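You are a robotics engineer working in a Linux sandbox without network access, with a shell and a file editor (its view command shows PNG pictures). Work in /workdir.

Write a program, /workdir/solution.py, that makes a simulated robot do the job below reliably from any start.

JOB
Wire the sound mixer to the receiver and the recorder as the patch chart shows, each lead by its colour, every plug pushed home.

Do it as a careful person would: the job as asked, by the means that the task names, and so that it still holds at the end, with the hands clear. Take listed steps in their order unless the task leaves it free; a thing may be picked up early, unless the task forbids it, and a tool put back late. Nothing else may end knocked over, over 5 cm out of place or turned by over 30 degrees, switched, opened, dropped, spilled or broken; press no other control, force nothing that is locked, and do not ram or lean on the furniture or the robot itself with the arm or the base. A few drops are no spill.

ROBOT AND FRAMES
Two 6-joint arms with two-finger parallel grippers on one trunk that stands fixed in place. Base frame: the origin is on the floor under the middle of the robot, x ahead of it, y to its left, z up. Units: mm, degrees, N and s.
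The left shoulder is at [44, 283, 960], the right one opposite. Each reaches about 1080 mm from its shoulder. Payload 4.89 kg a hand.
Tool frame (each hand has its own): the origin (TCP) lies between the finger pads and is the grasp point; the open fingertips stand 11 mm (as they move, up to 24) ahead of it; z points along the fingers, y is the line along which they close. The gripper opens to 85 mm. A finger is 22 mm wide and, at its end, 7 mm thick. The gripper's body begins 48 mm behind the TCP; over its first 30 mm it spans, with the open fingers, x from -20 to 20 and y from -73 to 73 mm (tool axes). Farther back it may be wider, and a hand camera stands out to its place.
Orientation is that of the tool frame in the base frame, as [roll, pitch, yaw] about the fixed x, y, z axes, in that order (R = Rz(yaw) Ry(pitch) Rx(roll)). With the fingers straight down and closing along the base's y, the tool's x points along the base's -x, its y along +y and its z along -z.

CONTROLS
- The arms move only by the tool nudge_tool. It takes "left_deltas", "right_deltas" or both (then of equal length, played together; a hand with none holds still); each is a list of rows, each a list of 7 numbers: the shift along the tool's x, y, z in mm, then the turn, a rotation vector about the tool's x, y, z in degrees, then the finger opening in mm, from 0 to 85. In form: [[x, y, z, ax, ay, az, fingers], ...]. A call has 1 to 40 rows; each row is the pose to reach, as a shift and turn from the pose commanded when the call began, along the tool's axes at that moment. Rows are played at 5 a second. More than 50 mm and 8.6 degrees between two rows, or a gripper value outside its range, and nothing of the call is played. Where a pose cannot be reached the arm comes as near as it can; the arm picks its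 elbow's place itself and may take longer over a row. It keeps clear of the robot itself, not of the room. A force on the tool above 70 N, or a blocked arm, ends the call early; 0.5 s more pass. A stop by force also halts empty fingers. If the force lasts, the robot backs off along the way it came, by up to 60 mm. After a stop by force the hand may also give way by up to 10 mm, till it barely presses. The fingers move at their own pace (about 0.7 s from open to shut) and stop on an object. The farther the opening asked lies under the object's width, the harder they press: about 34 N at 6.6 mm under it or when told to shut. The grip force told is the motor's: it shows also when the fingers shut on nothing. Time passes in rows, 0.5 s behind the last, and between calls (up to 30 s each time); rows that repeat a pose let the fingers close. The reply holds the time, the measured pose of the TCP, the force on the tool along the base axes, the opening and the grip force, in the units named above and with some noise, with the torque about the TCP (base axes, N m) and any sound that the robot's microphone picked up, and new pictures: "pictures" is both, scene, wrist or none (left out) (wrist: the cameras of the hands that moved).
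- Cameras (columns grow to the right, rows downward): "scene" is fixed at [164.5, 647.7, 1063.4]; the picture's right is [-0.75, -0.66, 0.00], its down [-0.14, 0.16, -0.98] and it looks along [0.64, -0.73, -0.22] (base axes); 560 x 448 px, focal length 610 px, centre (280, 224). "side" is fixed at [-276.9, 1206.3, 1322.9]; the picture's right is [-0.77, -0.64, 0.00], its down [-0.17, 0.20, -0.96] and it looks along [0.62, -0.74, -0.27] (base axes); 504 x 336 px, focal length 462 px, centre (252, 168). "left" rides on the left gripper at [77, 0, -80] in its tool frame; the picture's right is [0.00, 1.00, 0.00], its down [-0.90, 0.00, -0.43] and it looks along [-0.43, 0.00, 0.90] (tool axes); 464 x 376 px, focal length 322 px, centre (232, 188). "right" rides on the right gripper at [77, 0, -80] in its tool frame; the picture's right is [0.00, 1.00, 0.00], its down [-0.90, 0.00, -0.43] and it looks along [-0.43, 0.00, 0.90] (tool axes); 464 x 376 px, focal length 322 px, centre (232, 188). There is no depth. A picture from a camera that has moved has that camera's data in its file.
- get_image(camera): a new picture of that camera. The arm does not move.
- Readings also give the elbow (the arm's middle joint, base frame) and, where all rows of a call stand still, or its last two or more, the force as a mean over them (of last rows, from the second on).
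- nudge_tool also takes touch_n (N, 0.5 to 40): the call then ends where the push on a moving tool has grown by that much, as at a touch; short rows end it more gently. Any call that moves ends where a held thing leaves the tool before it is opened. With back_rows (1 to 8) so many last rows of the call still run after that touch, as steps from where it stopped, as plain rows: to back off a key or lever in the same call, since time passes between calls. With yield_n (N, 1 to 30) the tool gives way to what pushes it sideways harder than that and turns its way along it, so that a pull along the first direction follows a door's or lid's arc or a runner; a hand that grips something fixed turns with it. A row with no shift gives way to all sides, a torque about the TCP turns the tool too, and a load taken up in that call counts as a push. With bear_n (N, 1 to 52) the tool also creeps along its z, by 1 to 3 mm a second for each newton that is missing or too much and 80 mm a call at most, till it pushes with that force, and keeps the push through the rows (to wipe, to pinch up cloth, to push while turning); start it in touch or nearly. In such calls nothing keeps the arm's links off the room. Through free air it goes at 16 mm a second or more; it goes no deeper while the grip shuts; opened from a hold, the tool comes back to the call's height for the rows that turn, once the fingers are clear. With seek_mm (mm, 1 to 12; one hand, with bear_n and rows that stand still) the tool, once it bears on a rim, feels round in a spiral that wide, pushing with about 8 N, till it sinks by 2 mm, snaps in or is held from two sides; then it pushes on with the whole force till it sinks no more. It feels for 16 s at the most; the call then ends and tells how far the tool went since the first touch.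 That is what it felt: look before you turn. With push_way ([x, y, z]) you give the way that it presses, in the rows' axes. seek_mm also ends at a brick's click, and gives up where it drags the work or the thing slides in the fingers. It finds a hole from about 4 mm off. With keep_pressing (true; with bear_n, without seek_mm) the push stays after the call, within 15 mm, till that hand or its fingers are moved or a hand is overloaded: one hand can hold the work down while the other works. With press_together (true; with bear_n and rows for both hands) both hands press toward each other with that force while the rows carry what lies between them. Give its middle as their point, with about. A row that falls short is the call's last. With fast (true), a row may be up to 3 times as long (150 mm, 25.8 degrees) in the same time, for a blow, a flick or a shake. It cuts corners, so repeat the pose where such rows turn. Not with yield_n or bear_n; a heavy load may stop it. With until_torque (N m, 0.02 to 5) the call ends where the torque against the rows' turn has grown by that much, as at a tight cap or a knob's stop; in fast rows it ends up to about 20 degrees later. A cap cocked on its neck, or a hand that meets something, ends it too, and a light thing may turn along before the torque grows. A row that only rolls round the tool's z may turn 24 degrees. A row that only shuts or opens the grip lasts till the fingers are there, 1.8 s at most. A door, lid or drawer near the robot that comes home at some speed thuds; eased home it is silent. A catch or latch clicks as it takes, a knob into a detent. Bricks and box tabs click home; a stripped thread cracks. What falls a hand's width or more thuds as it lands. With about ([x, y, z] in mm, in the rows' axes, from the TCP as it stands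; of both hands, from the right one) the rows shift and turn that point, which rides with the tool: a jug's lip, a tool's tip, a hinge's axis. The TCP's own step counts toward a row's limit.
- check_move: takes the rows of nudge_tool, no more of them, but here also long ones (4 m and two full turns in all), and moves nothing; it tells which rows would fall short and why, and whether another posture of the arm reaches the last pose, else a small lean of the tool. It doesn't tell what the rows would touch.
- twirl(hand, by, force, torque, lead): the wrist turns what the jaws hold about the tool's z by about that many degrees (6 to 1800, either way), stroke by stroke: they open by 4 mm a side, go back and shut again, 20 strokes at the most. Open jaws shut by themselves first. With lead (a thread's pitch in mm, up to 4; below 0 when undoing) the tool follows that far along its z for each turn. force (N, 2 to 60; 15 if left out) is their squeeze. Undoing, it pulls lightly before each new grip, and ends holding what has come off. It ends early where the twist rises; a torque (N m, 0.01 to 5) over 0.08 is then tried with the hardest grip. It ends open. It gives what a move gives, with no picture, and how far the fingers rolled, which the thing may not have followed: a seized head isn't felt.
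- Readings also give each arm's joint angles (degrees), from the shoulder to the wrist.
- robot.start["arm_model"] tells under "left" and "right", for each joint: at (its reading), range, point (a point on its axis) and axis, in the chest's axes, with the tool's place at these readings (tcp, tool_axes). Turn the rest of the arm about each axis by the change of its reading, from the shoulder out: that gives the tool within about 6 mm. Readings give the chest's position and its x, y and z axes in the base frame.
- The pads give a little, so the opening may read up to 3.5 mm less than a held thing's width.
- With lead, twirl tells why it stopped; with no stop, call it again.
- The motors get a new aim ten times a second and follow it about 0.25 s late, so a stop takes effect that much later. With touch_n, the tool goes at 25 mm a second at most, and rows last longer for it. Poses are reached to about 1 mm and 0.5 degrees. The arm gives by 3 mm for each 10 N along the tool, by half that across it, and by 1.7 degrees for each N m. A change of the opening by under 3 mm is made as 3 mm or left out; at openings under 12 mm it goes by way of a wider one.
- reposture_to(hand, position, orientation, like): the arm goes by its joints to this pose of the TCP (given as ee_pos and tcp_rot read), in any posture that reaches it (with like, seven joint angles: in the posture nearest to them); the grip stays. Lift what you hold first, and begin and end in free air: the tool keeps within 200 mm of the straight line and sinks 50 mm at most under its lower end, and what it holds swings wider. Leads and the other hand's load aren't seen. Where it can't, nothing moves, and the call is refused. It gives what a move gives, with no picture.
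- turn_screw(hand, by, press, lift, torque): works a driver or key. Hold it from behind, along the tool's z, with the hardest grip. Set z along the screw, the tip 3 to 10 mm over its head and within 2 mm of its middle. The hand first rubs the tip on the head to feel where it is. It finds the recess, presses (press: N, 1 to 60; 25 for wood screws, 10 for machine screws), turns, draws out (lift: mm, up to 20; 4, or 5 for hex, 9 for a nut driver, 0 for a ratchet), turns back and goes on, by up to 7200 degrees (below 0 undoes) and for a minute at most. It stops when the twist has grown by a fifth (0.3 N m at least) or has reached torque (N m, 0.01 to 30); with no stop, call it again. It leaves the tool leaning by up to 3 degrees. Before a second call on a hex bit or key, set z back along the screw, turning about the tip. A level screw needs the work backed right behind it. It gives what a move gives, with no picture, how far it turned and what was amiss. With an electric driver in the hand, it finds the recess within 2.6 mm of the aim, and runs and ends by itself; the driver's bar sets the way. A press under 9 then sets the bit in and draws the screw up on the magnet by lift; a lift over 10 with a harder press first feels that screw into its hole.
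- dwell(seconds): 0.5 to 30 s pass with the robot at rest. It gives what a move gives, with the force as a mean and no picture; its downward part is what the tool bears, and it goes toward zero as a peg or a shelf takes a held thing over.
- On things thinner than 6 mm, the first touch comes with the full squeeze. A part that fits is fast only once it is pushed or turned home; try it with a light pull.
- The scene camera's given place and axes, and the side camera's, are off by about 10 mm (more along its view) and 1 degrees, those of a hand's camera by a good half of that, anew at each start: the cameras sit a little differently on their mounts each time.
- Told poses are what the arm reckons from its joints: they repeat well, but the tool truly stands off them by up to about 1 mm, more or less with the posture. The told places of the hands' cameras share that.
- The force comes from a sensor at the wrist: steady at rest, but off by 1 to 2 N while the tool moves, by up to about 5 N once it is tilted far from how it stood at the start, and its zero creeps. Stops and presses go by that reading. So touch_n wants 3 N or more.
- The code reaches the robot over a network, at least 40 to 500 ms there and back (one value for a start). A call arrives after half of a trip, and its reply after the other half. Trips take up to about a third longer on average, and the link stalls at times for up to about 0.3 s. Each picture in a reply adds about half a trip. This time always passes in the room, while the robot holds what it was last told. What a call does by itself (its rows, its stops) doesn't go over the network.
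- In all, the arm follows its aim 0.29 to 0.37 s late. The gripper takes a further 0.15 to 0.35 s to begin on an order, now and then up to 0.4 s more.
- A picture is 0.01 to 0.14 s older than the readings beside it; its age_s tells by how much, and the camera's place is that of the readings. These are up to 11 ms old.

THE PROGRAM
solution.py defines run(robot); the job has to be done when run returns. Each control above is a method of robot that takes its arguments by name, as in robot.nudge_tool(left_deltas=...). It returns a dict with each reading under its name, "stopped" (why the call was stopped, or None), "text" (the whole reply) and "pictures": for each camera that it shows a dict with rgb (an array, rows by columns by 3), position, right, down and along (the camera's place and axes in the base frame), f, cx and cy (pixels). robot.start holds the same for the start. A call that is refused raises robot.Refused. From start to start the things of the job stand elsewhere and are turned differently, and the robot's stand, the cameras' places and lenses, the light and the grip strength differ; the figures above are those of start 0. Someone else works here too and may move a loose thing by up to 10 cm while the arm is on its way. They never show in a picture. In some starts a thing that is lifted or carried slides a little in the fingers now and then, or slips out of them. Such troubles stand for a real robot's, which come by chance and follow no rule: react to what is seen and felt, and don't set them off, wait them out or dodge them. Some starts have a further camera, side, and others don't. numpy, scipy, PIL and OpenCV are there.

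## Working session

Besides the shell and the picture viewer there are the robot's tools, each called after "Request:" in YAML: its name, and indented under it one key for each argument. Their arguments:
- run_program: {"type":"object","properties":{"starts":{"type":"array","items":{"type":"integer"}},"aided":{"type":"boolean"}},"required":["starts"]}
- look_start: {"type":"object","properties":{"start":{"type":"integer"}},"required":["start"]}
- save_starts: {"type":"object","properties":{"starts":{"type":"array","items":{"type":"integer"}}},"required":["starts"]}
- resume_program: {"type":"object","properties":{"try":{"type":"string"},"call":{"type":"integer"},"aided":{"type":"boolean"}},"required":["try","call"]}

Start 0 reads:
time: 0.0
left_ee_pos: [509.9, 232.7, 1068.2]
left_tcp_rot: [180.0, 0.0, -180.0]
left_wrist_force: [0.0, 0.0, 0.0]
left_moment: [0.0, 0.0, 0.0]
left_grip_width: 85.3
left_grasp_force: 0.1
left_joint angles: [6.6, -2.2, 0.0, 103.1, 100.9, 90.0, 6.6]
left_elbow: [43.1, 415.2, 1385.0]
right_ee_pos: [522.7, -202.4, 1106.6]
right_tcp_rot: [179.9, 0.0, 179.9]
right_wrist_force: [0.0, 0.0, 0.0]
right_moment: [0.0, 0.0, 0.0]
right_grip_width: 85.3
right_grasp_force: 0.0
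right_joint angles: [10.0, 0.4, 0.0, 94.9, 95.4, 90.0, 10.0]
right_elbow: [62.1, -413.0, 1384.9]
chest position: [0.0, 0.1, 960.0]
chest axes: [[1.0, -0.0004, 0.0], [0.0004, 1.0, 0.0], [0.0, 0.0, 1.0]]
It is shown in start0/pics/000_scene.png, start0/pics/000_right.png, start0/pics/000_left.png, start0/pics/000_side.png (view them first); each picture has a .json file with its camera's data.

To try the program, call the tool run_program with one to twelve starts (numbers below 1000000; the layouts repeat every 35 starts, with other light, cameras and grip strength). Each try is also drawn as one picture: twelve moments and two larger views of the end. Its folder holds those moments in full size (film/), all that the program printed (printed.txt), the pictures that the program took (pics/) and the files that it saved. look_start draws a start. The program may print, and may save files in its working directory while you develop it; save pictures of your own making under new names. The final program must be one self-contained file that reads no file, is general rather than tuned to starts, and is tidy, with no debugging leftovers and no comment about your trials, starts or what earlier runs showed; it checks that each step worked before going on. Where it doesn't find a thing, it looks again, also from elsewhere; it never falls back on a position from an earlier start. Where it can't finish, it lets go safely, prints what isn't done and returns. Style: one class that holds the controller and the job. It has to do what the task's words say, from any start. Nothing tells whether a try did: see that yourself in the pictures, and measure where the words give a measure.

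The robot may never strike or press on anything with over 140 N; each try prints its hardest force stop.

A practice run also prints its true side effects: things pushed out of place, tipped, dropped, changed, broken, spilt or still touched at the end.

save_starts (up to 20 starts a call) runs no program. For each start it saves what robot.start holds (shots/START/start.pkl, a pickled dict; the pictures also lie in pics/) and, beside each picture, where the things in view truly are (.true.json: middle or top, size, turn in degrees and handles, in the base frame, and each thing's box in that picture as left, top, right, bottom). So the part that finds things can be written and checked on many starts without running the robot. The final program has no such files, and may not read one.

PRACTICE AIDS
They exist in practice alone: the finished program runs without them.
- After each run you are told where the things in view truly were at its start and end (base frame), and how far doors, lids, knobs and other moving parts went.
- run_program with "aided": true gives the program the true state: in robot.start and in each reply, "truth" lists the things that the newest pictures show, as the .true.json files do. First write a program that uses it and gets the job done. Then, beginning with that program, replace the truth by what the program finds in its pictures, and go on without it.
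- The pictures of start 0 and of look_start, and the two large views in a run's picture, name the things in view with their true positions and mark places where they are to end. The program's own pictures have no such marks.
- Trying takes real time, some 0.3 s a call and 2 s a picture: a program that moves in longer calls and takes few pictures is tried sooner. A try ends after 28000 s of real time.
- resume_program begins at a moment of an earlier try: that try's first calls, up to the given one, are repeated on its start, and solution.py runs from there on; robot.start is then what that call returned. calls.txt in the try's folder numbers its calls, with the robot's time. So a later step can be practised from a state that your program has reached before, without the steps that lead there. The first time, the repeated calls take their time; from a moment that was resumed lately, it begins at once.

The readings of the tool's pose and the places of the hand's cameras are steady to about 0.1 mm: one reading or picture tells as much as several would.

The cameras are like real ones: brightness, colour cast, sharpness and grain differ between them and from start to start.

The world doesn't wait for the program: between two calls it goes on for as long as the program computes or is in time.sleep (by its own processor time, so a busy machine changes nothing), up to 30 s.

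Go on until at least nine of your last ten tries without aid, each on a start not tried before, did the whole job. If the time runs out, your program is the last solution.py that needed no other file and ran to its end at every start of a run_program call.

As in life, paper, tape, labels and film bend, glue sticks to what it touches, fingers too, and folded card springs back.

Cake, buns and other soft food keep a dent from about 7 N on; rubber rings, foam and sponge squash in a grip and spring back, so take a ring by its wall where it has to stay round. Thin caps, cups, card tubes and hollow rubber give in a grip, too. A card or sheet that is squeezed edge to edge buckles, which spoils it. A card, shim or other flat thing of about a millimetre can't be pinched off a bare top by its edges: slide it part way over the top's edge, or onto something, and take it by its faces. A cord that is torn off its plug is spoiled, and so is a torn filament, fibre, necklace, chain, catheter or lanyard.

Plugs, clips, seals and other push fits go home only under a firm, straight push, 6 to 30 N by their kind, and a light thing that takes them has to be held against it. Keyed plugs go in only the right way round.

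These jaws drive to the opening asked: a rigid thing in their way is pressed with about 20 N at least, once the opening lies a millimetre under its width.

```bash
cd /workdir; ls -laR . | head -60; for f in start0/pics/*.json; do echo $f; cat $f; echo; done; nproc; free -g; python3 -c "import cv2, scipy, numpy, sys; print(sys.version, cv2.__version__, scipy.__version__, numpy.__version__)"; pip list 2>/dev/null
```

```text
.:
total 16
drwxr-xr-x  4 agent agent 4096 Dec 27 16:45 .
drwxr-xr-x 22 root  root  4096 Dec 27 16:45 ..
drwxr-xr-x  2 agent agent 4096 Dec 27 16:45 pics
drwxr-xr-x  3 agent agent 4096 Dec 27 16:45 start0

./pics:
total 8
drwxr-xr-x 2 agent agent 4096 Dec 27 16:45 .
drwxr-xr-x 4 agent agent 4096 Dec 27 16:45 ..

./start0:
total 12
drwxr-xr-x 3 agent agent 4096 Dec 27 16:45 .
drwxr-xr-x 4 agent agent 4096 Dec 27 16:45 ..
drwxr-xr-x 2 agent agent 4096 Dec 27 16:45 pics

./start0/pics:
total 1212
drwxr-xr-x 2 agent agent   4096 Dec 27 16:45 .
drwxr-xr-x 3 agent agent   4096 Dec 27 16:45 ..
-rw-r--r-- 1 agent agent    193 Jan  1  1970 000_left.json
-rw-r--r-- 1 agent agent 233952 Jan  1  1970 000_left.png
-rw-r--r-- 1 agent agent    194 Jan  1  1970 000_right.json
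-rw-r--r-- 1 agent agent 238073 Jan  1  1970 000_right.png
-rw-r--r-- 1 agent agent    196 Jan  1  1970 000_scene.json
-rw-r--r-- 1 agent agent 453557 Jan  1  1970 000_scene.png
-rw-r--r-- 1 agent agent    198 Jan  1  1970 000_side.json
-rw-r--r-- 1 agent agent 278742 Jan  1  1970 000_side.png
start0/pics/000_left.json
{"position": [432.8, 231.7, 1149.1], "right": [0.0002, 1.0, 0.0005], "down": [0.9032, -0.0004, 0.4293], "along": [0.4293, 0.0004, -0.9032], "f": 321.6, "cx": 232.0, "cy": 188.0, "age_s": 0.024}
start0/pics/000_right.json
{"position": [446.7, -203.3, 1186.5], "right": [0.0008, 1.0, 0.0018], "down": [0.9025, -0.0015, 0.4307], "along": [0.4307, 0.0013, -0.9025], "f": 321.6, "cx": 232.0, "cy": 188.0, "age_s": 0.031}
start0/pics/000_scene.json
{"position": [164.5, 647.7, 1063.4], "right": [-0.7512, -0.6601, 0.0], "down": [-0.1423, 0.162, -0.9765], "along": [0.6446, -0.7335, -0.2156], "f": 610.2, "cx": 280.0, "cy": 224.0, "age_s": 0.029}
start0/pics/000_side.json
{"position": [-276.9, 1206.3, 1322.9], "right": [-0.7671, -0.6415, 0.0], "down": [-0.1714, 0.205, -0.9636], "along": [0.6182, -0.7392, -0.2672], "f": 461.6, "cx": 252.0, "cy": 168.0, "age_s": 0.038}
2
               total        used        free      shared  buff/cache   available
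Mem:               3           0           3           0           0           3
Swap:              0           0           0
3.13.15 (main, Aug  5 2026, 12:25:43) [GCC 15.3.0] 4.12.0 1.16.1 2.3.5
```

View /workdir/start0/pics/000_scene.png

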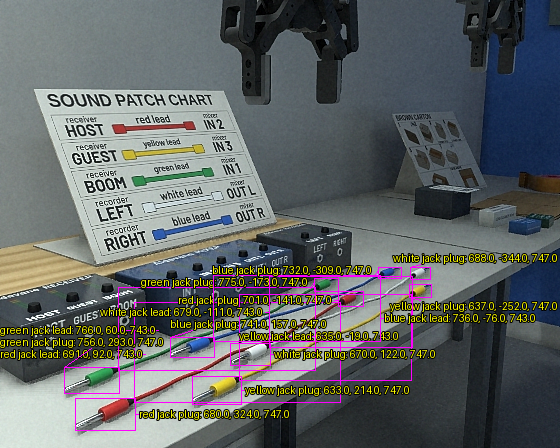

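View /workdir/start0/pics/000_right.png

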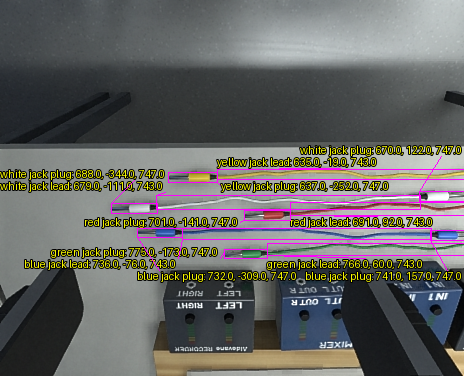

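View /workdir/start0/pics/000_left.png

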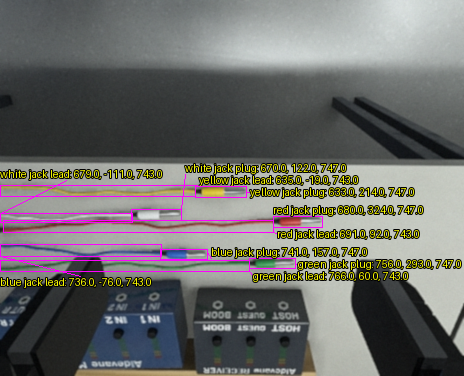

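View /workdir/start0/pics/000_side.png

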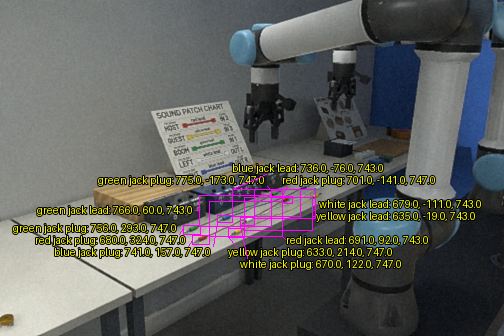

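Request:
save_starts:
  starts: [0,1,2,3,4,5,6,7,8,9,10,11,12,13,14,15,16,17,18,19]

```text
shots/0: start.pkl, pics/000_scene.true.json, pics/000_right.true.json, pics/000_left.true.json, pics/000_side.true.json
shots/1: start.pkl, pics/000_scene.true.json, pics/000_right.true.json, pics/000_left.true.json, pics/000_side.true.json
shots/2: start.pkl, pics/000_scene.true.json, pics/000_right.true.json, pics/000_left.true.json, pics/000_side.true.json
shots/3: start.pkl, pics/000_scene.true.json, pics/000_right.true.json, pics/000_left.true.json, pics/000_side.true.json
shots/4: start.pkl, pics/000_scene.true.json, pics/000_right.true.json, pics/000_left.true.json, pics/000_side.true.json
shots/5: start.pkl, pics/000_scene.true.json, pics/000_right.true.json, pics/000_left.true.json, pics/000_side.true.json
shots/6: start.pkl, pics/000_scene.true.json, pics/000_right.true.json, pics/000_left.true.json, pics/000_side.true.json
shots/7: start.pkl, pics/000_scene.true.json, pics/000_right.true.json, pics/000_left.true.json, pics/000_side.true.json
shots/8: start.pkl, pics/000_scene.true.json, pics/000_right.true.json, pics/000_left.true.json, pics/000_side.true.json
shots/9: start.pkl, pics/000_scene.true.json, pics/000_right.true.json, pics/000_left.true.json, pics/000_side.true.json
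shots/10: start.pkl, pics/000_scene.true.json, pics/000_right.true.json, pics/000_left.true.json, pics/000_side.true.json
shots/11: start.pkl, pics/000_scene.true.json, pics/000_right.true.json, pics/000_left.true.json, pics/000_side.true.json
shots/12: start.pkl, pics/000_scene.true.json, pics/000_right.true.json, pics/000_left.true.json, pics/000_side.true.json
shots/13: start.pkl, pics/000_scene.true.json, pics/000_right.true.json, pics/000_left.true.json, pics/000_side.true.json
shots/14: start.pkl, pics/000_scene.true.json, pics/000_right.true.json, pics/000_left.true.json, pics/000_side.true.json
shots/15: start.pkl, pics/000_scene.true.json, pics/000_right.true.json, pics/000_left.true.json, pics/000_side.true.json
shots/16: start.pkl, pics/000_scene.true.json, pics/000_right.true.json, pics/000_left.true.json, pics/000_side.true.json
shots/17: start.pkl, pics/000_scene.true.json, pics/000_right.true.json, pics/000_left.true.json, pics/000_side.true.json
shots/18: start.pkl, pics/000_scene.true.json, pics/000_right.true.json, pics/000_left.true.json, pics/000_side.true.json
shots/19: start.pkl, pics/000_scene.true.json, pics/000_right.true.json, pics/000_left.true.json, pics/000_side.true.json
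```

Request:
save_starts:
  starts: [20,21,22,23,24,25,26,27,28,29,30,31,32,33,34]

```text
shots/20: start.pkl, pics/000_scene.true.json, pics/000_right.true.json, pics/000_left.true.json, pics/000_side.true.json
shots/21: start.pkl, pics/000_scene.true.json, pics/000_right.true.json, pics/000_left.true.json, pics/000_side.true.json
shots/22: start.pkl, pics/000_scene.true.json, pics/000_right.true.json, pics/000_left.true.json, pics/000_side.true.json
shots/23: start.pkl, pics/000_scene.true.json, pics/000_right.true.json, pics/000_left.true.json, pics/000_side.true.json
shots/24: start.pkl, pics/000_scene.true.json, pics/000_right.true.json, pics/000_left.true.json, pics/000_side.true.json
shots/25: start.pkl, pics/000_scene.true.json, pics/000_right.true.json, pics/000_left.true.json, pics/000_side.true.json
shots/26: start.pkl, pics/000_scene.true.json, pics/000_right.true.json, pics/000_left.true.json, pics/000_side.true.json
shots/27: start.pkl, pics/000_scene.true.json, pics/000_right.true.json, pics/000_left.true.json, pics/000_side.true.json
shots/28: start.pkl, pics/000_scene.true.json, pics/000_right.true.json, pics/000_left.true.json, pics/000_side.true.json
shots/29: start.pkl, pics/000_scene.true.json, pics/000_right.true.json, pics/000_left.true.json, pics/000_side.true.json
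shots/30: start.pkl, pics/000_scene.true.json, pics/000_right.true.json, pics/000_left.true.json, pics/000_side.true.json
shots/31: start.pkl, pics/000_scene.true.json, pics/000_right.true.json, pics/000_left.true.json, pics/000_side.true.json
shots/32: start.pkl, pics/000_scene.true.json, pics/000_right.true.json, pics/000_left.true.json, pics/000_side.true.json
shots/33: start.pkl, pics/000_scene.true.json, pics/000_right.true.json, pics/000_left.true.json, pics/000_side.true.json
shots/34: start.pkl, pics/000_scene.true.json, pics/000_right.true.json, pics/000_left.true.json, pics/000_side.true.json
```

```bash
cd /workdir; ls -R shots/0; cat shots/0/pics/000_scene.true.json; echo; python3 -c "
import pickle
d=pickle.load(open('shots/0/start.pkl','rb'))
for k,v in d.items():
    if k=='pictures':
        for c,p in v.items(): print(c,{kk:(vv if kk!='rgb' else vv.shape) for kk,vv in p.items()})
    else: print(k,':',v)
"
```

```text
shots/0:
pics
start.pkl

shots/0/pics:
000_left.json
000_left.png
000_left.true.json
000_right.json
000_right.png
000_right.true.json
000_scene.json
000_scene.png
000_scene.true.json
000_side.json
000_side.png
000_side.true.json
{"time_s": 0.0, "things": [{"name": "red jack lead", "centre": [691.0, 92.0, 743.0], "corners": [[700.0, -108.0, 747.0], [700.0, -108.0, 747.0], [681.0, 291.0, 747.0], [681.0, 291.0, 747.0]], "top_z": 747.0, "box": [134, 302, 340, 402]}, {"name": "red jack plug", "centre": [680.0, 324.0, 747.0], "size": [13.0, 14.0, 70.0], "yaw": 3.0, "tilt": 90, "foot_top_z": [740.0, 753.0], "box": [75, 398, 135, 430]}, {"name": "red jack plug", "centre": [701.0, -141.0, 747.0], "size": [13.0, 14.0, 70.0], "yaw": 3.0, "tilt": 90, "foot_top_z": [740.0, 753.0], "box": [338, 291, 363, 306]}, {"name": "yellow jack lead", "centre": [635.0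, -19.0, 743.0], "corners": [[637.0, -219.0, 747.0], [637.0, -219.0, 747.0], [633.0, 181.0, 747.0], [633.0, 181.0, 747.0]], "top_z": 747.0, "box": [239, 294, 411, 380]}, {"name": "yellow jack plug", "centre": [633.0, 214.0, 747.0], "size": [13.0, 14.0, 70.0], "yaw": 1.0, "tilt": 90, "foot_top_z": [740.0, 753.0], "box": [192, 376, 241, 404]}, {"name": "yellow jack plug", "centre": [637.0, -252.0, 747.0], "size": [13.0, 14.0, 70.0], "yaw": 1.0, "tilt": 90, "foot_top_z": [740.0, 753.0], "box": [409, 284, 431, 297]}, {"name": "green jack lead", "centre": [766.0, 60.0, 743.0], "corners": [[774.0, -140.0, 747.0], [774.0, -140.0, 747.0], [757.0, 260.0, 747.0], [757.0, 260.0, 747.0]], "top_z": 747.0, "box": [118, 287, 315, 370]}, {"name": "green jack plug", "centre": [756.0, 293.0, 747.0], "size": [13.0, 14.0, 70.0], "yaw": 3.0, "tilt": 90, "foot_top_z": [740.0, 753.0], "box": [64, 367, 119, 393]}, {"name": "green jack plug", "centre": [775.0, -173.0, 747.0], "size": [13.0, 14.0, 70.0], "yaw": 3.0, "tilt": 90, "foot_top_z": [740.0, 753.0], "box": [314, 278, 338, 291]}, {"name": "white jack lead", "centre": [679.0, -111.0, 743.0], "corners": [[687.0, -311.0, 747.0], [687.0, -311.0, 747.0], [671.0, 89.0, 747.0], [671.0, 89.0, 747.0]], "top_z": 747.0, "box": [269, 276, 412, 347]}, {"name": "white jack plug", "centre": [670.0, 122.0, 747.0], "size": [13.0, 14.0, 70.0], "yaw": 3.0, "tilt": 90, "foot_top_z": [740.0, 753.0], "box": [230, 343, 270, 365]}, {"name": "white jack plug", "centre": [688.0, -344.0, 747.0], "size": [13.0, 14.0, 70.0], "yaw": 3.0, "tilt": 90, "foot_top_z": [740.0, 753.0], "box": [410, 267, 430, 279]}, {"name": "blue jack lead", "centre": [736.0, -76.0, 743.0], "corners": [[732.0, -276.0, 747.0], [740.0, 124.0, 747.0], [740.0, 124.0, 747.0], [732.0, -276.0, 747.0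]], "top_z": 747.0, "box": [213, 275, 380, 341]}, {"name": "blue jack plug", "centre": [741.0, 157.0, 747.0], "size": [13.0, 14.0, 70.0], "yaw": -1.0, "tilt": 90, "foot_top_z": [740.0, 753.0], "box": [170, 337, 214, 357]}, {"name": "blue jack plug", "centre": [732.0, -309.0, 747.0], "size": [13.0, 14.0, 70.0], "yaw": -1.0, "tilt": 90, "foot_top_z": [740.0, 753.0], "box": [378, 267, 401, 278]}]}
stopped : None
text : time: 0.0
left_ee_pos: [509.9, 232.7, 1068.2]
left_tcp_rot: [180.0, 0.0, -180.0]
left_wrist_force: [0.0, 0.0, 0.0]
left_moment: [0.0, 0.0, 0.0]
left_grip_width: 85.3
left_grasp_force: 0.1
left_joint angles: [6.6, -2.2, 0.0, 103.1, 100.9, 90.0, 6.6]
left_elbow: [43.1, 415.2, 1385.0]
right_ee_pos: [522.7, -202.4, 1106.6]
right_tcp_rot: [179.9, 0.0, 179.9]
right_wrist_force: [0.0, 0.0, 0.0]
right_moment: [0.0, 0.0, 0.0]
right_grip_width: 85.3
right_grasp_force: 0.0
right_joint angles: [10.0, 0.4, 0.0, 94.9, 95.4, 90.0, 10.0]
right_elbow: [62.1, -413.0, 1384.9]
chest position: [0.0, 0.1, 960.0]
chest axes: [[1.0, -0.0004, 0.0], [0.0004, 1.0, 0.0], [0.0, 0.0, 1.0]]
time : 0.0
left_ee_pos : [509.9, 232.7, 1068.2]
left_tcp_rot : [180.0, 0.0, -180.0]
left_wrist_force : [0.0, 0.0, 0.0]
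left_moment : [0.0, 0.0, 0.0]
left_grip_width : 85.3
left_grasp_force : 0.1
left_joint angles : [6.6, -2.2, 0.0, 103.1, 100.9, 90.0, 6.6]
left_elbow : [43.1, 415.2, 1385.0]
right_ee_pos : [522.7, -202.4, 1106.6]
right_tcp_rot : [179.9, 0.0, 179.9]
right_wrist_force : [0.0, 0.0, 0.0]
right_moment : [0.0, 0.0, 0.0]
right_grip_width : 85.3
right_grasp_force : 0.0
right_joint angles : [10.0, 0.4, 0.0, 94.9, 95.4, 90.0, 10.0]
right_elbow : [62.1, -413.0, 1384.9]
chest position : [0.0, 0.1, 960.0]
chest axes : [[1.0, -0.0004, 0.0], [0.0004, 1.0, 0.0], [0.0, 0.0, 1.0]]
scene {'position': array([ 164.5,  647.7, 1063.4]), 'right': array([-0.7512, -0.6601,  0.    ]), 'down': array([-0.1423,  0.162 , -0.9765]), 'along': array([ 0.6446, -0.7335, -0.2156]), 'f': 610.2, 'cx': 280.0, 'cy': 224.0, 'age_s': 0.029, 'rgb': (448, 560, 3)}
right {'position': array([ 446.7, -203.3, 1186.5]), 'right': array([8.0e-04, 1.0e+00, 1.8e-03]), 'down': array([ 0.9025, -0.0015,  0.4307]), 'along': array([ 0.4307,  0.0013, -0.9025]), 'f': 321.6, 'cx': 232.0, 'cy': 188.0, 'age_s': 0.031, 'rgb': (376, 464, 3)}
left {'position': array([ 432.8,  231.7, 1149.1]), 'right': array([2.e-04, 1.e+00, 5.e-04]), 'down': array([ 9.032e-01, -4.000e-04,  4.293e-01]), 'along': array([ 4.293e-01,  4.000e-04, -9.032e-01]), 'f': 321.6, 'cx': 232.0, 'cy': 188.0, 'age_s': 0.024, 'rgb': (376, 464, 3)}
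side {'position': array([-276.9, 1206.3, 1322.9]), 'right': array([-0.7671, -0.6415,  0.    ]), 'down': array([-0.1714,  0.205 , -0.9636]), 'along': array([ 0.6182, -0.7392, -0.2672]), 'f': 461.6, 'cx': 252.0, 'cy': 168.0, 'age_s': 0.038, 'rgb': (336, 504, 3)}
arm_model : {'left': {'at': [6.6, -2.2, 0.0, 103.14, 100.91, 89.96, 6.6], 'range': [[-170.0, 170.0], [-95.0, 112.0], [0.0, 0.0], [2.0, 164.0], [-66.0, 273.0], [-170.0, 170.0], [-175.0, 175.0]], 'point': [[60.0, 420.0, 0.0], [44.1, 282.9, 0.0], [44.1, 282.9, 0.0], [43.0, 414.9, 424.7], [425.3, 370.7, 350.3], [410.7, 244.5, 350.3], [510.0, 232.9, 250.2]], 'axis': [[0.0, 0.0, -1.0], [0.115, 0.9934, 0.0], [0.0, 0.0, 0.0], [0.115, 0.9934, 0.0], [-0.115, -0.9934, 0.0], [0.9934, -0.115, -0.0006], [0.0007, 0.0006, 1.0]], 'slides': [False, False, False, False, False, False, False], 'tcp': [509.9, 232.9, 108.2], 'tool_axes': [[-1.0, 0.0, 0.0007], [0.0, 1.0, -0.0006], [-0.0007, -0.0006, -1.0]]}, 'right': {'at': [10.01, 0.4, 0.0, 94.93, 95.4, 89.95, 10.04], 'range': [[-170.0, 170.0], [-95.0, 112.0], [0.0, 0.0], [2.0, 164.0], [-66.0, 273.0], [-170.0, 170.0], [-175.0, 175.0]], 'point': [[60.0, -420.0, 0.0], [36.0, -284.1, 0.0], [36.0, -284.1, 0.0], [61.7, -412.6, 425.0], [446.1, -344.8, 388.5], [424.0, -219.7, 388.5], [522.6, -202.2, 288.6]], 'axis': [[0.0, 0.0, 1.0], [-0.1737, 0.9848, 0.0], [0.0, 0.0, 0.0], [-0.1737, 0.9848, 0.0], [0.1737, -0.9848, 0.0], [-0.9848, -0.1737, -0.001], [0.0008, 0.001, -1.0]], 'slides': [False, False, False, False, False, False, False], 'tcp': [522.7, -202.1, 146.6], 'tool_axes': [[-1.0, 0.0005, -0.0008], [0.0005, 1.0, 0.001], [0.0008, 0.001, -1.0]]}}
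```

```bash
cd /workdir; mkdir -p dev; cat > dev/mont.py <<'E'
import pickle, cv2, numpy as np, sys
def load(s): return pickle.load(open(f'/workdir/shots/{s}/start.pkl','rb'))
if __name__=='__main__':
    for cam in ['scene','left','right']:
        for k in range(0,35,12):
            ims=[]
            for s in range(k,k+12):
                if s<35:
                    im=load(s)['pictures'][cam]['rgb'].copy()
                    im=cv2.resize(im,(560,448))
                    cv2.putText(im,str(s),(5,25),0,0.9,(255,255,0),2)
                else: im=np.zeros((448,560,3),np.uint8)
                ims.append(im)
            M=np.vstack([np.hstack(ims[i:i+4]) for i in range(0,12,4)])
            cv2.imwrite(f'/workdir/dev/m_{cam}_{k}.png',M[:,:,::-1])
E
python3 dev/mont.py; python3 -c "
import sys; sys.path.insert(0,'dev')
from mont import *
import json
for s in range(35):
    d=load(s); t=json.load(open(f'shots/{s}/pics/000_scene.true.json'))
    names=set(x['name'] for x in t['things'])
    print(s,list(d['pictures']),d['left_ee_pos'],d['right_ee_pos'],d['chest position'],d['pictures']['scene']['position'],d['pictures']['scene']['f'],d['pictures']['left']['f'],len(t['things']), t['things'][1]['centre'],[n for n in names if 'jack' not in n], sorted(set(n.split()[0] for n in names)))
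"
```

```text
0 ['scene', 'right', 'left', 'side'] [509.9, 232.7, 1068.2] [522.7, -202.4, 1106.6] [0.0, 0.1, 960.0] [ 164.5  647.7 1063.4] 610.2 321.6 15 [680.0, 324.0, 747.0] [] ['blue', 'green', 'red', 'white', 'yellow']
1 ['scene', 'right', 'left', 'side'] [444.0, 462.1, 1078.1] [559.6, -25.2, 1033.6] [-0.0, -0.0, 960.0] [ 691.8 -544.4 1152. ] 615.4 321.6 16 [536.0, 603.0, 747.0] ['microphone receiver'] ['blue', 'green', 'microphone', 'red', 'white', 'yellow']
2 ['scene', 'right', 'left', 'side'] [551.1, 316.1, 1025.6] [515.1, -221.0, 1105.2] [-0.0, 0.1, 959.9] [ -234.  -1128.3  1527.7] 615.4 321.6 16 [678.0, 306.0, 747.0] ['microphone receiver'] ['blue', 'green', 'microphone', 'red', 'white', 'yellow']
3 ['scene', 'right', 'left', 'side'] [530.3, 181.6, 1061.7] [643.1, -311.6, 1064.0] [-0.2, 0.0, 960.0] [ 233.4  564.7 1231. ] 537.6 321.6 16 [768.0, 278.0, 747.0] ['sound recorder'] ['blue', 'green', 'red', 'sound', 'white', 'yellow']
4 ['scene', 'right', 'left', 'side'] [656.9, 342.0, 1039.3] [597.9, -215.4, 1080.2] [-0.2, -0.2, 959.9] [  93.1 -598.6 1191.8] 615.4 321.6 16 [824.0, 406.0, 747.0] ['microphone receiver'] ['blue', 'green', 'microphone', 'red', 'white', 'yellow']
5 ['scene', 'right', 'left', 'side'] [557.7, 213.4, 1052.8] [546.9, -283.1, 1066.5] [0.1, 0.0, 959.9] [ 179.1 -635.6 1189.3] 613.0 321.6 15 [737.0, 240.0, 747.0] [] ['blue', 'green', 'red', 'white', 'yellow']
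6 ['scene', 'right', 'left', 'side'] [533.9, 170.5, 1102.9] [546.8, -295.2, 1083.4] [-0.0, -0.1, 960.1] [ 177.4  482.  1219.4] 602.9 321.6 15 [760.0, 190.0, 747.0] [] ['blue', 'green', 'red', 'white', 'yellow']
7 ['scene', 'right', 'left', 'side'] [661.4, 399.1, 1074.2] [644.3, -251.1, 1103.6] [0.1, 0.1, 960.0] [ -78.   873.9 1203.7] 615.4 321.6 16 [754.0, 347.0, 747.0] ['microphone receiver'] ['blue', 'green', 'microphone', 'red', 'white', 'yellow']
8 ['scene', 'right', 'left', 'side'] [680.3, 256.5, 1038.2] [512.0, -226.9, 1103.5] [0.0, 0.0, 960.1] [ 214.3 -695.4 1152.2] 578.9 321.6 16 [723.0, 266.0, 747.0] ['microphone receiver'] ['blue', 'green', 'microphone', 'red', 'white', 'yellow']
9 ['scene', 'right', 'left', 'side'] [658.3, 352.4, 1065.9] [513.2, -225.0, 1029.4] [-0.0, 0.1, 960.0] [ 163.1  698.4 1126.2] 585.6 321.6 16 [707.0, 310.0, 747.0] ['microphone receiver'] ['blue', 'green', 'microphone', 'red', 'white', 'yellow']
10 ['scene', 'right', 'left', 'side'] [527.6, 188.9, 1102.3] [556.0, -341.1, 1057.5] [-0.0, 0.0, 959.9] [ 270.4  629.8 1076. ] 583.8 321.6 15 [785.0, 255.0, 747.0] [] ['blue', 'green', 'red', 'white', 'yellow']
11 ['scene', 'right', 'left', 'side'] [668.5, 365.9, 1045.2] [671.6, -309.5, 1053.0] [0.0, -0.1, 960.1] [ 277.   714.4 1097.2] 615.4 321.6 16 [755.0, 309.0, 747.0] ['sound recorder'] ['blue', 'green', 'red', 'sound', 'white', 'yellow']
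12 ['scene', 'right', 'left', 'side'] [524.1, 199.7, 1092.1] [570.4, -341.1, 1074.6] [-0.0, 0.1, 959.8] [ 104.8  903.3 1239.3] 615.4 321.6 15 [736.0, 223.0, 747.0] [] ['blue', 'green', 'red', 'white', 'yellow']
13 ['scene', 'right', 'left', 'side'] [559.7, -18.9, 1033.5] [207.8, -911.4, 1007.9] [-0.0, 0.1, 960.0] [ 435.1  421.5 1118.1] 615.4 321.6 16 [751.0, -265.0, 747.0] ['sound recorder'] ['blue', 'green', 'red', 'sound', 'white', 'yellow']
14 ['scene', 'right', 'left', 'side'] [547.7, 291.2, 1052.4] [679.8, -276.8, 1029.2] [0.2, -0.1, 960.1] [ 256.3  659.5 1237. ] 526.0 321.6 16 [755.0, 348.0, 747.0] ['sound recorder'] ['blue', 'green', 'red', 'sound', 'white', 'yellow']
15 ['scene', 'right', 'left', 'side'] [668.0, 413.8, 1093.5] [607.1, -140.6, 1058.1] [-0.1, 0.1, 959.9] [ 151.7  656.  1358.5] 530.9 321.6 16 [739.0, 442.0, 747.0] ['sound recorder'] ['blue', 'green', 'red', 'sound', 'white', 'yellow']
16 ['scene', 'right', 'left', 'side'] [600.7, 248.3, 1041.3] [623.0, -277.1, 1031.3] [-0.2, 0.2, 960.0] [ -45.8 -953.3 1149.1] 615.4 321.6 16 [711.0, 302.0, 747.0] ['sound recorder'] ['blue', 'green', 'red', 'sound', 'white', 'yellow']
17 ['scene', 'right', 'left', 'side'] [612.9, 298.1, 1091.1] [532.1, -175.1, 1075.8] [-0.1, -0.2, 960.0] [ 152.8  628.6 1076.9] 612.2 321.6 16 [677.0, 321.0, 747.0] ['microphone receiver'] ['blue', 'green', 'microphone', 'red', 'white', 'yellow']
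18 ['scene', 'right', 'left', 'side'] [547.7, 119.4, 1068.7] [560.2, -347.6, 1069.7] [0.1, -0.2, 960.2] [  87.6 -687.4 1090.5] 588.2 321.6 16 [701.0, 263.0, 747.0] ['sound recorder'] ['blue', 'green', 'red', 'sound', 'white', 'yellow']
19 ['scene', 'right', 'left', 'side'] [700.0, 345.3, 1039.2] [530.9, -181.2, 1114.3] [-0.1, 0.1, 960.1] [ 234.8 -647.3 1267.1] 535.0 321.6 16 [750.0, 296.0, 747.0] ['microphone receiver'] ['blue', 'green', 'microphone', 'red', 'white', 'yellow']
20 ['scene', 'right', 'left', 'side'] [564.7, 306.4, 1030.6] [626.8, -191.3, 1033.1] [-0.1, -0.2, 960.0] [ 321.9  734.1 1141.9] 546.2 321.6 16 [741.0, 356.0, 747.0] ['sound recorder'] ['blue', 'green', 'red', 'sound', 'white', 'yellow']
21 ['scene', 'right', 'left', 'side'] [616.4, 260.7, 1091.9] [616.4, -237.0, 1014.1] [0.1, -0.0, 960.1] [ 130.4  530.4 1111. ] 598.9 321.6 16 [739.0, 239.0, 747.0] ['sound recorder'] ['blue', 'green', 'red', 'sound', 'white', 'yellow']
22 ['scene', 'right', 'left', 'side'] [538.7, 153.1, 1029.2] [618.9, -300.8, 1014.3] [0.0, -0.0, 960.1] [ 226.5  623.7 1293.9] 603.6 321.6 16 [759.0, 246.0, 747.0] ['sound recorder'] ['blue', 'green', 'red', 'sound', 'white', 'yellow']
23 ['scene', 'right', 'left', 'side'] [529.0, 185.8, 1067.1] [513.7, -223.6, 1095.9] [-0.0, 0.2, 960.2] [  14.   945.6 1340.9] 615.4 321.6 15 [719.0, 313.0, 747.0] [] ['blue', 'green', 'red', 'white', 'yellow']
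24 ['scene', 'right', 'left', 'side'] [664.8, 292.8, 1018.2] [535.5, -166.9, 1096.7] [-0.2, -0.2, 959.9] [ 220.4  636.8 1068.2] 615.4 321.6 16 [748.0, 286.0, 747.0] ['microphone receiver'] ['blue', 'green', 'microphone', 'red', 'white', 'yellow']
25 ['scene', 'right', 'left', 'side'] [683.9, 233.6, 1010.3] [667.8, -214.5, 1058.4] [-0.0, -0.0, 960.0] [ 251.6  622.7 1254.6] 603.2 321.6 16 [707.0, 304.0, 747.0] ['microphone receiver'] ['blue', 'green', 'microphone', 'red', 'white', 'yellow']
26 ['scene', 'right', 'left', 'side'] [630.3, 421.3, 1013.2] [547.2, -120.0, 1053.9] [-0.1, 0.1, 960.1] [ 119.4  599.2 1250.8] 563.9 321.6 16 [708.0, 389.0, 747.0] ['microphone receiver'] ['blue', 'green', 'microphone', 'red', 'white', 'yellow']
27 ['scene', 'right', 'left', 'side'] [598.9, 342.8, 1033.8] [639.5, -208.5, 1041.6] [0.1, -0.1, 959.9] [ -13.1 1016.2 1173.5] 615.4 321.6 16 [712.0, 342.0, 747.0] ['sound recorder'] ['blue', 'green', 'red', 'sound', 'white', 'yellow']
28 ['scene', 'right', 'left', 'side'] [588.2, 265.8, 1020.3] [516.5, -218.4, 1040.1] [0.0, 0.1, 960.0] [ -22.2 -855.4 1222.1] 615.4 321.6 16 [706.0, 361.0, 747.0] ['microphone receiver'] ['blue', 'green', 'microphone', 'red', 'white', 'yellow']
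29 ['scene', 'right', 'left', 'side'] [669.4, 310.2, 1010.8] [670.1, -335.8, 1042.1] [-0.1, -0.0, 960.2] [ 147.5  572.8 1282.6] 557.2 321.6 16 [741.0, 289.0, 747.0] ['microphone receiver'] ['blue', 'green', 'microphone', 'red', 'white', 'yellow']
30 ['scene', 'right', 'left', 'side'] [639.7, 304.2, 1011.5] [631.0, -214.4, 1059.1] [-0.0, 0.1, 959.9] [   8.2 -955.2 1140.2] 615.4 321.6 16 [767.0, 292.0, 747.0] ['microphone receiver'] ['blue', 'green', 'microphone', 'red', 'white', 'yellow']
31 ['scene', 'right', 'left', 'side'] [509.5, 232.6, 1091.1] [528.6, -187.5, 1087.4] [-0.3, 0.0, 960.0] [ 217.1  587.7 1253.2] 582.2 321.6 15 [769.0, 323.0, 747.0] [] ['blue', 'green', 'red', 'white', 'yellow']
32 ['scene', 'right', 'left', 'side'] [533.0, 315.3, 1069.5] [667.4, -217.3, 1061.6] [-0.0, -0.1, 959.9] [ 264.   719.7 1187.9] 548.7 321.6 16 [783.0, 365.0, 747.0] ['sound recorder'] ['blue', 'green', 'red', 'sound', 'white', 'yellow']
33 ['scene', 'right', 'left', 'side'] [523.4, 200.7, 1108.9] [610.7, -356.8, 1110.2] [0.0, -0.0, 959.9] [ 235.3  564.4 1245.6] 531.5 321.6 15 [766.0, 271.0, 747.0] [] ['blue', 'green', 'red', 'white', 'yellow']
34 ['scene', 'right', 'left', 'side'] [660.8, 377.1, 1052.1] [601.1, -229.5, 1038.2] [0.1, -0.1, 960.0] [ 135.  -623.2 1095.5] 600.3 321.6 16 [717.0, 296.0, 747.0] ['microphone receiver'] ['blue', 'green', 'microphone', 'red', 'white', 'yellow']
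```

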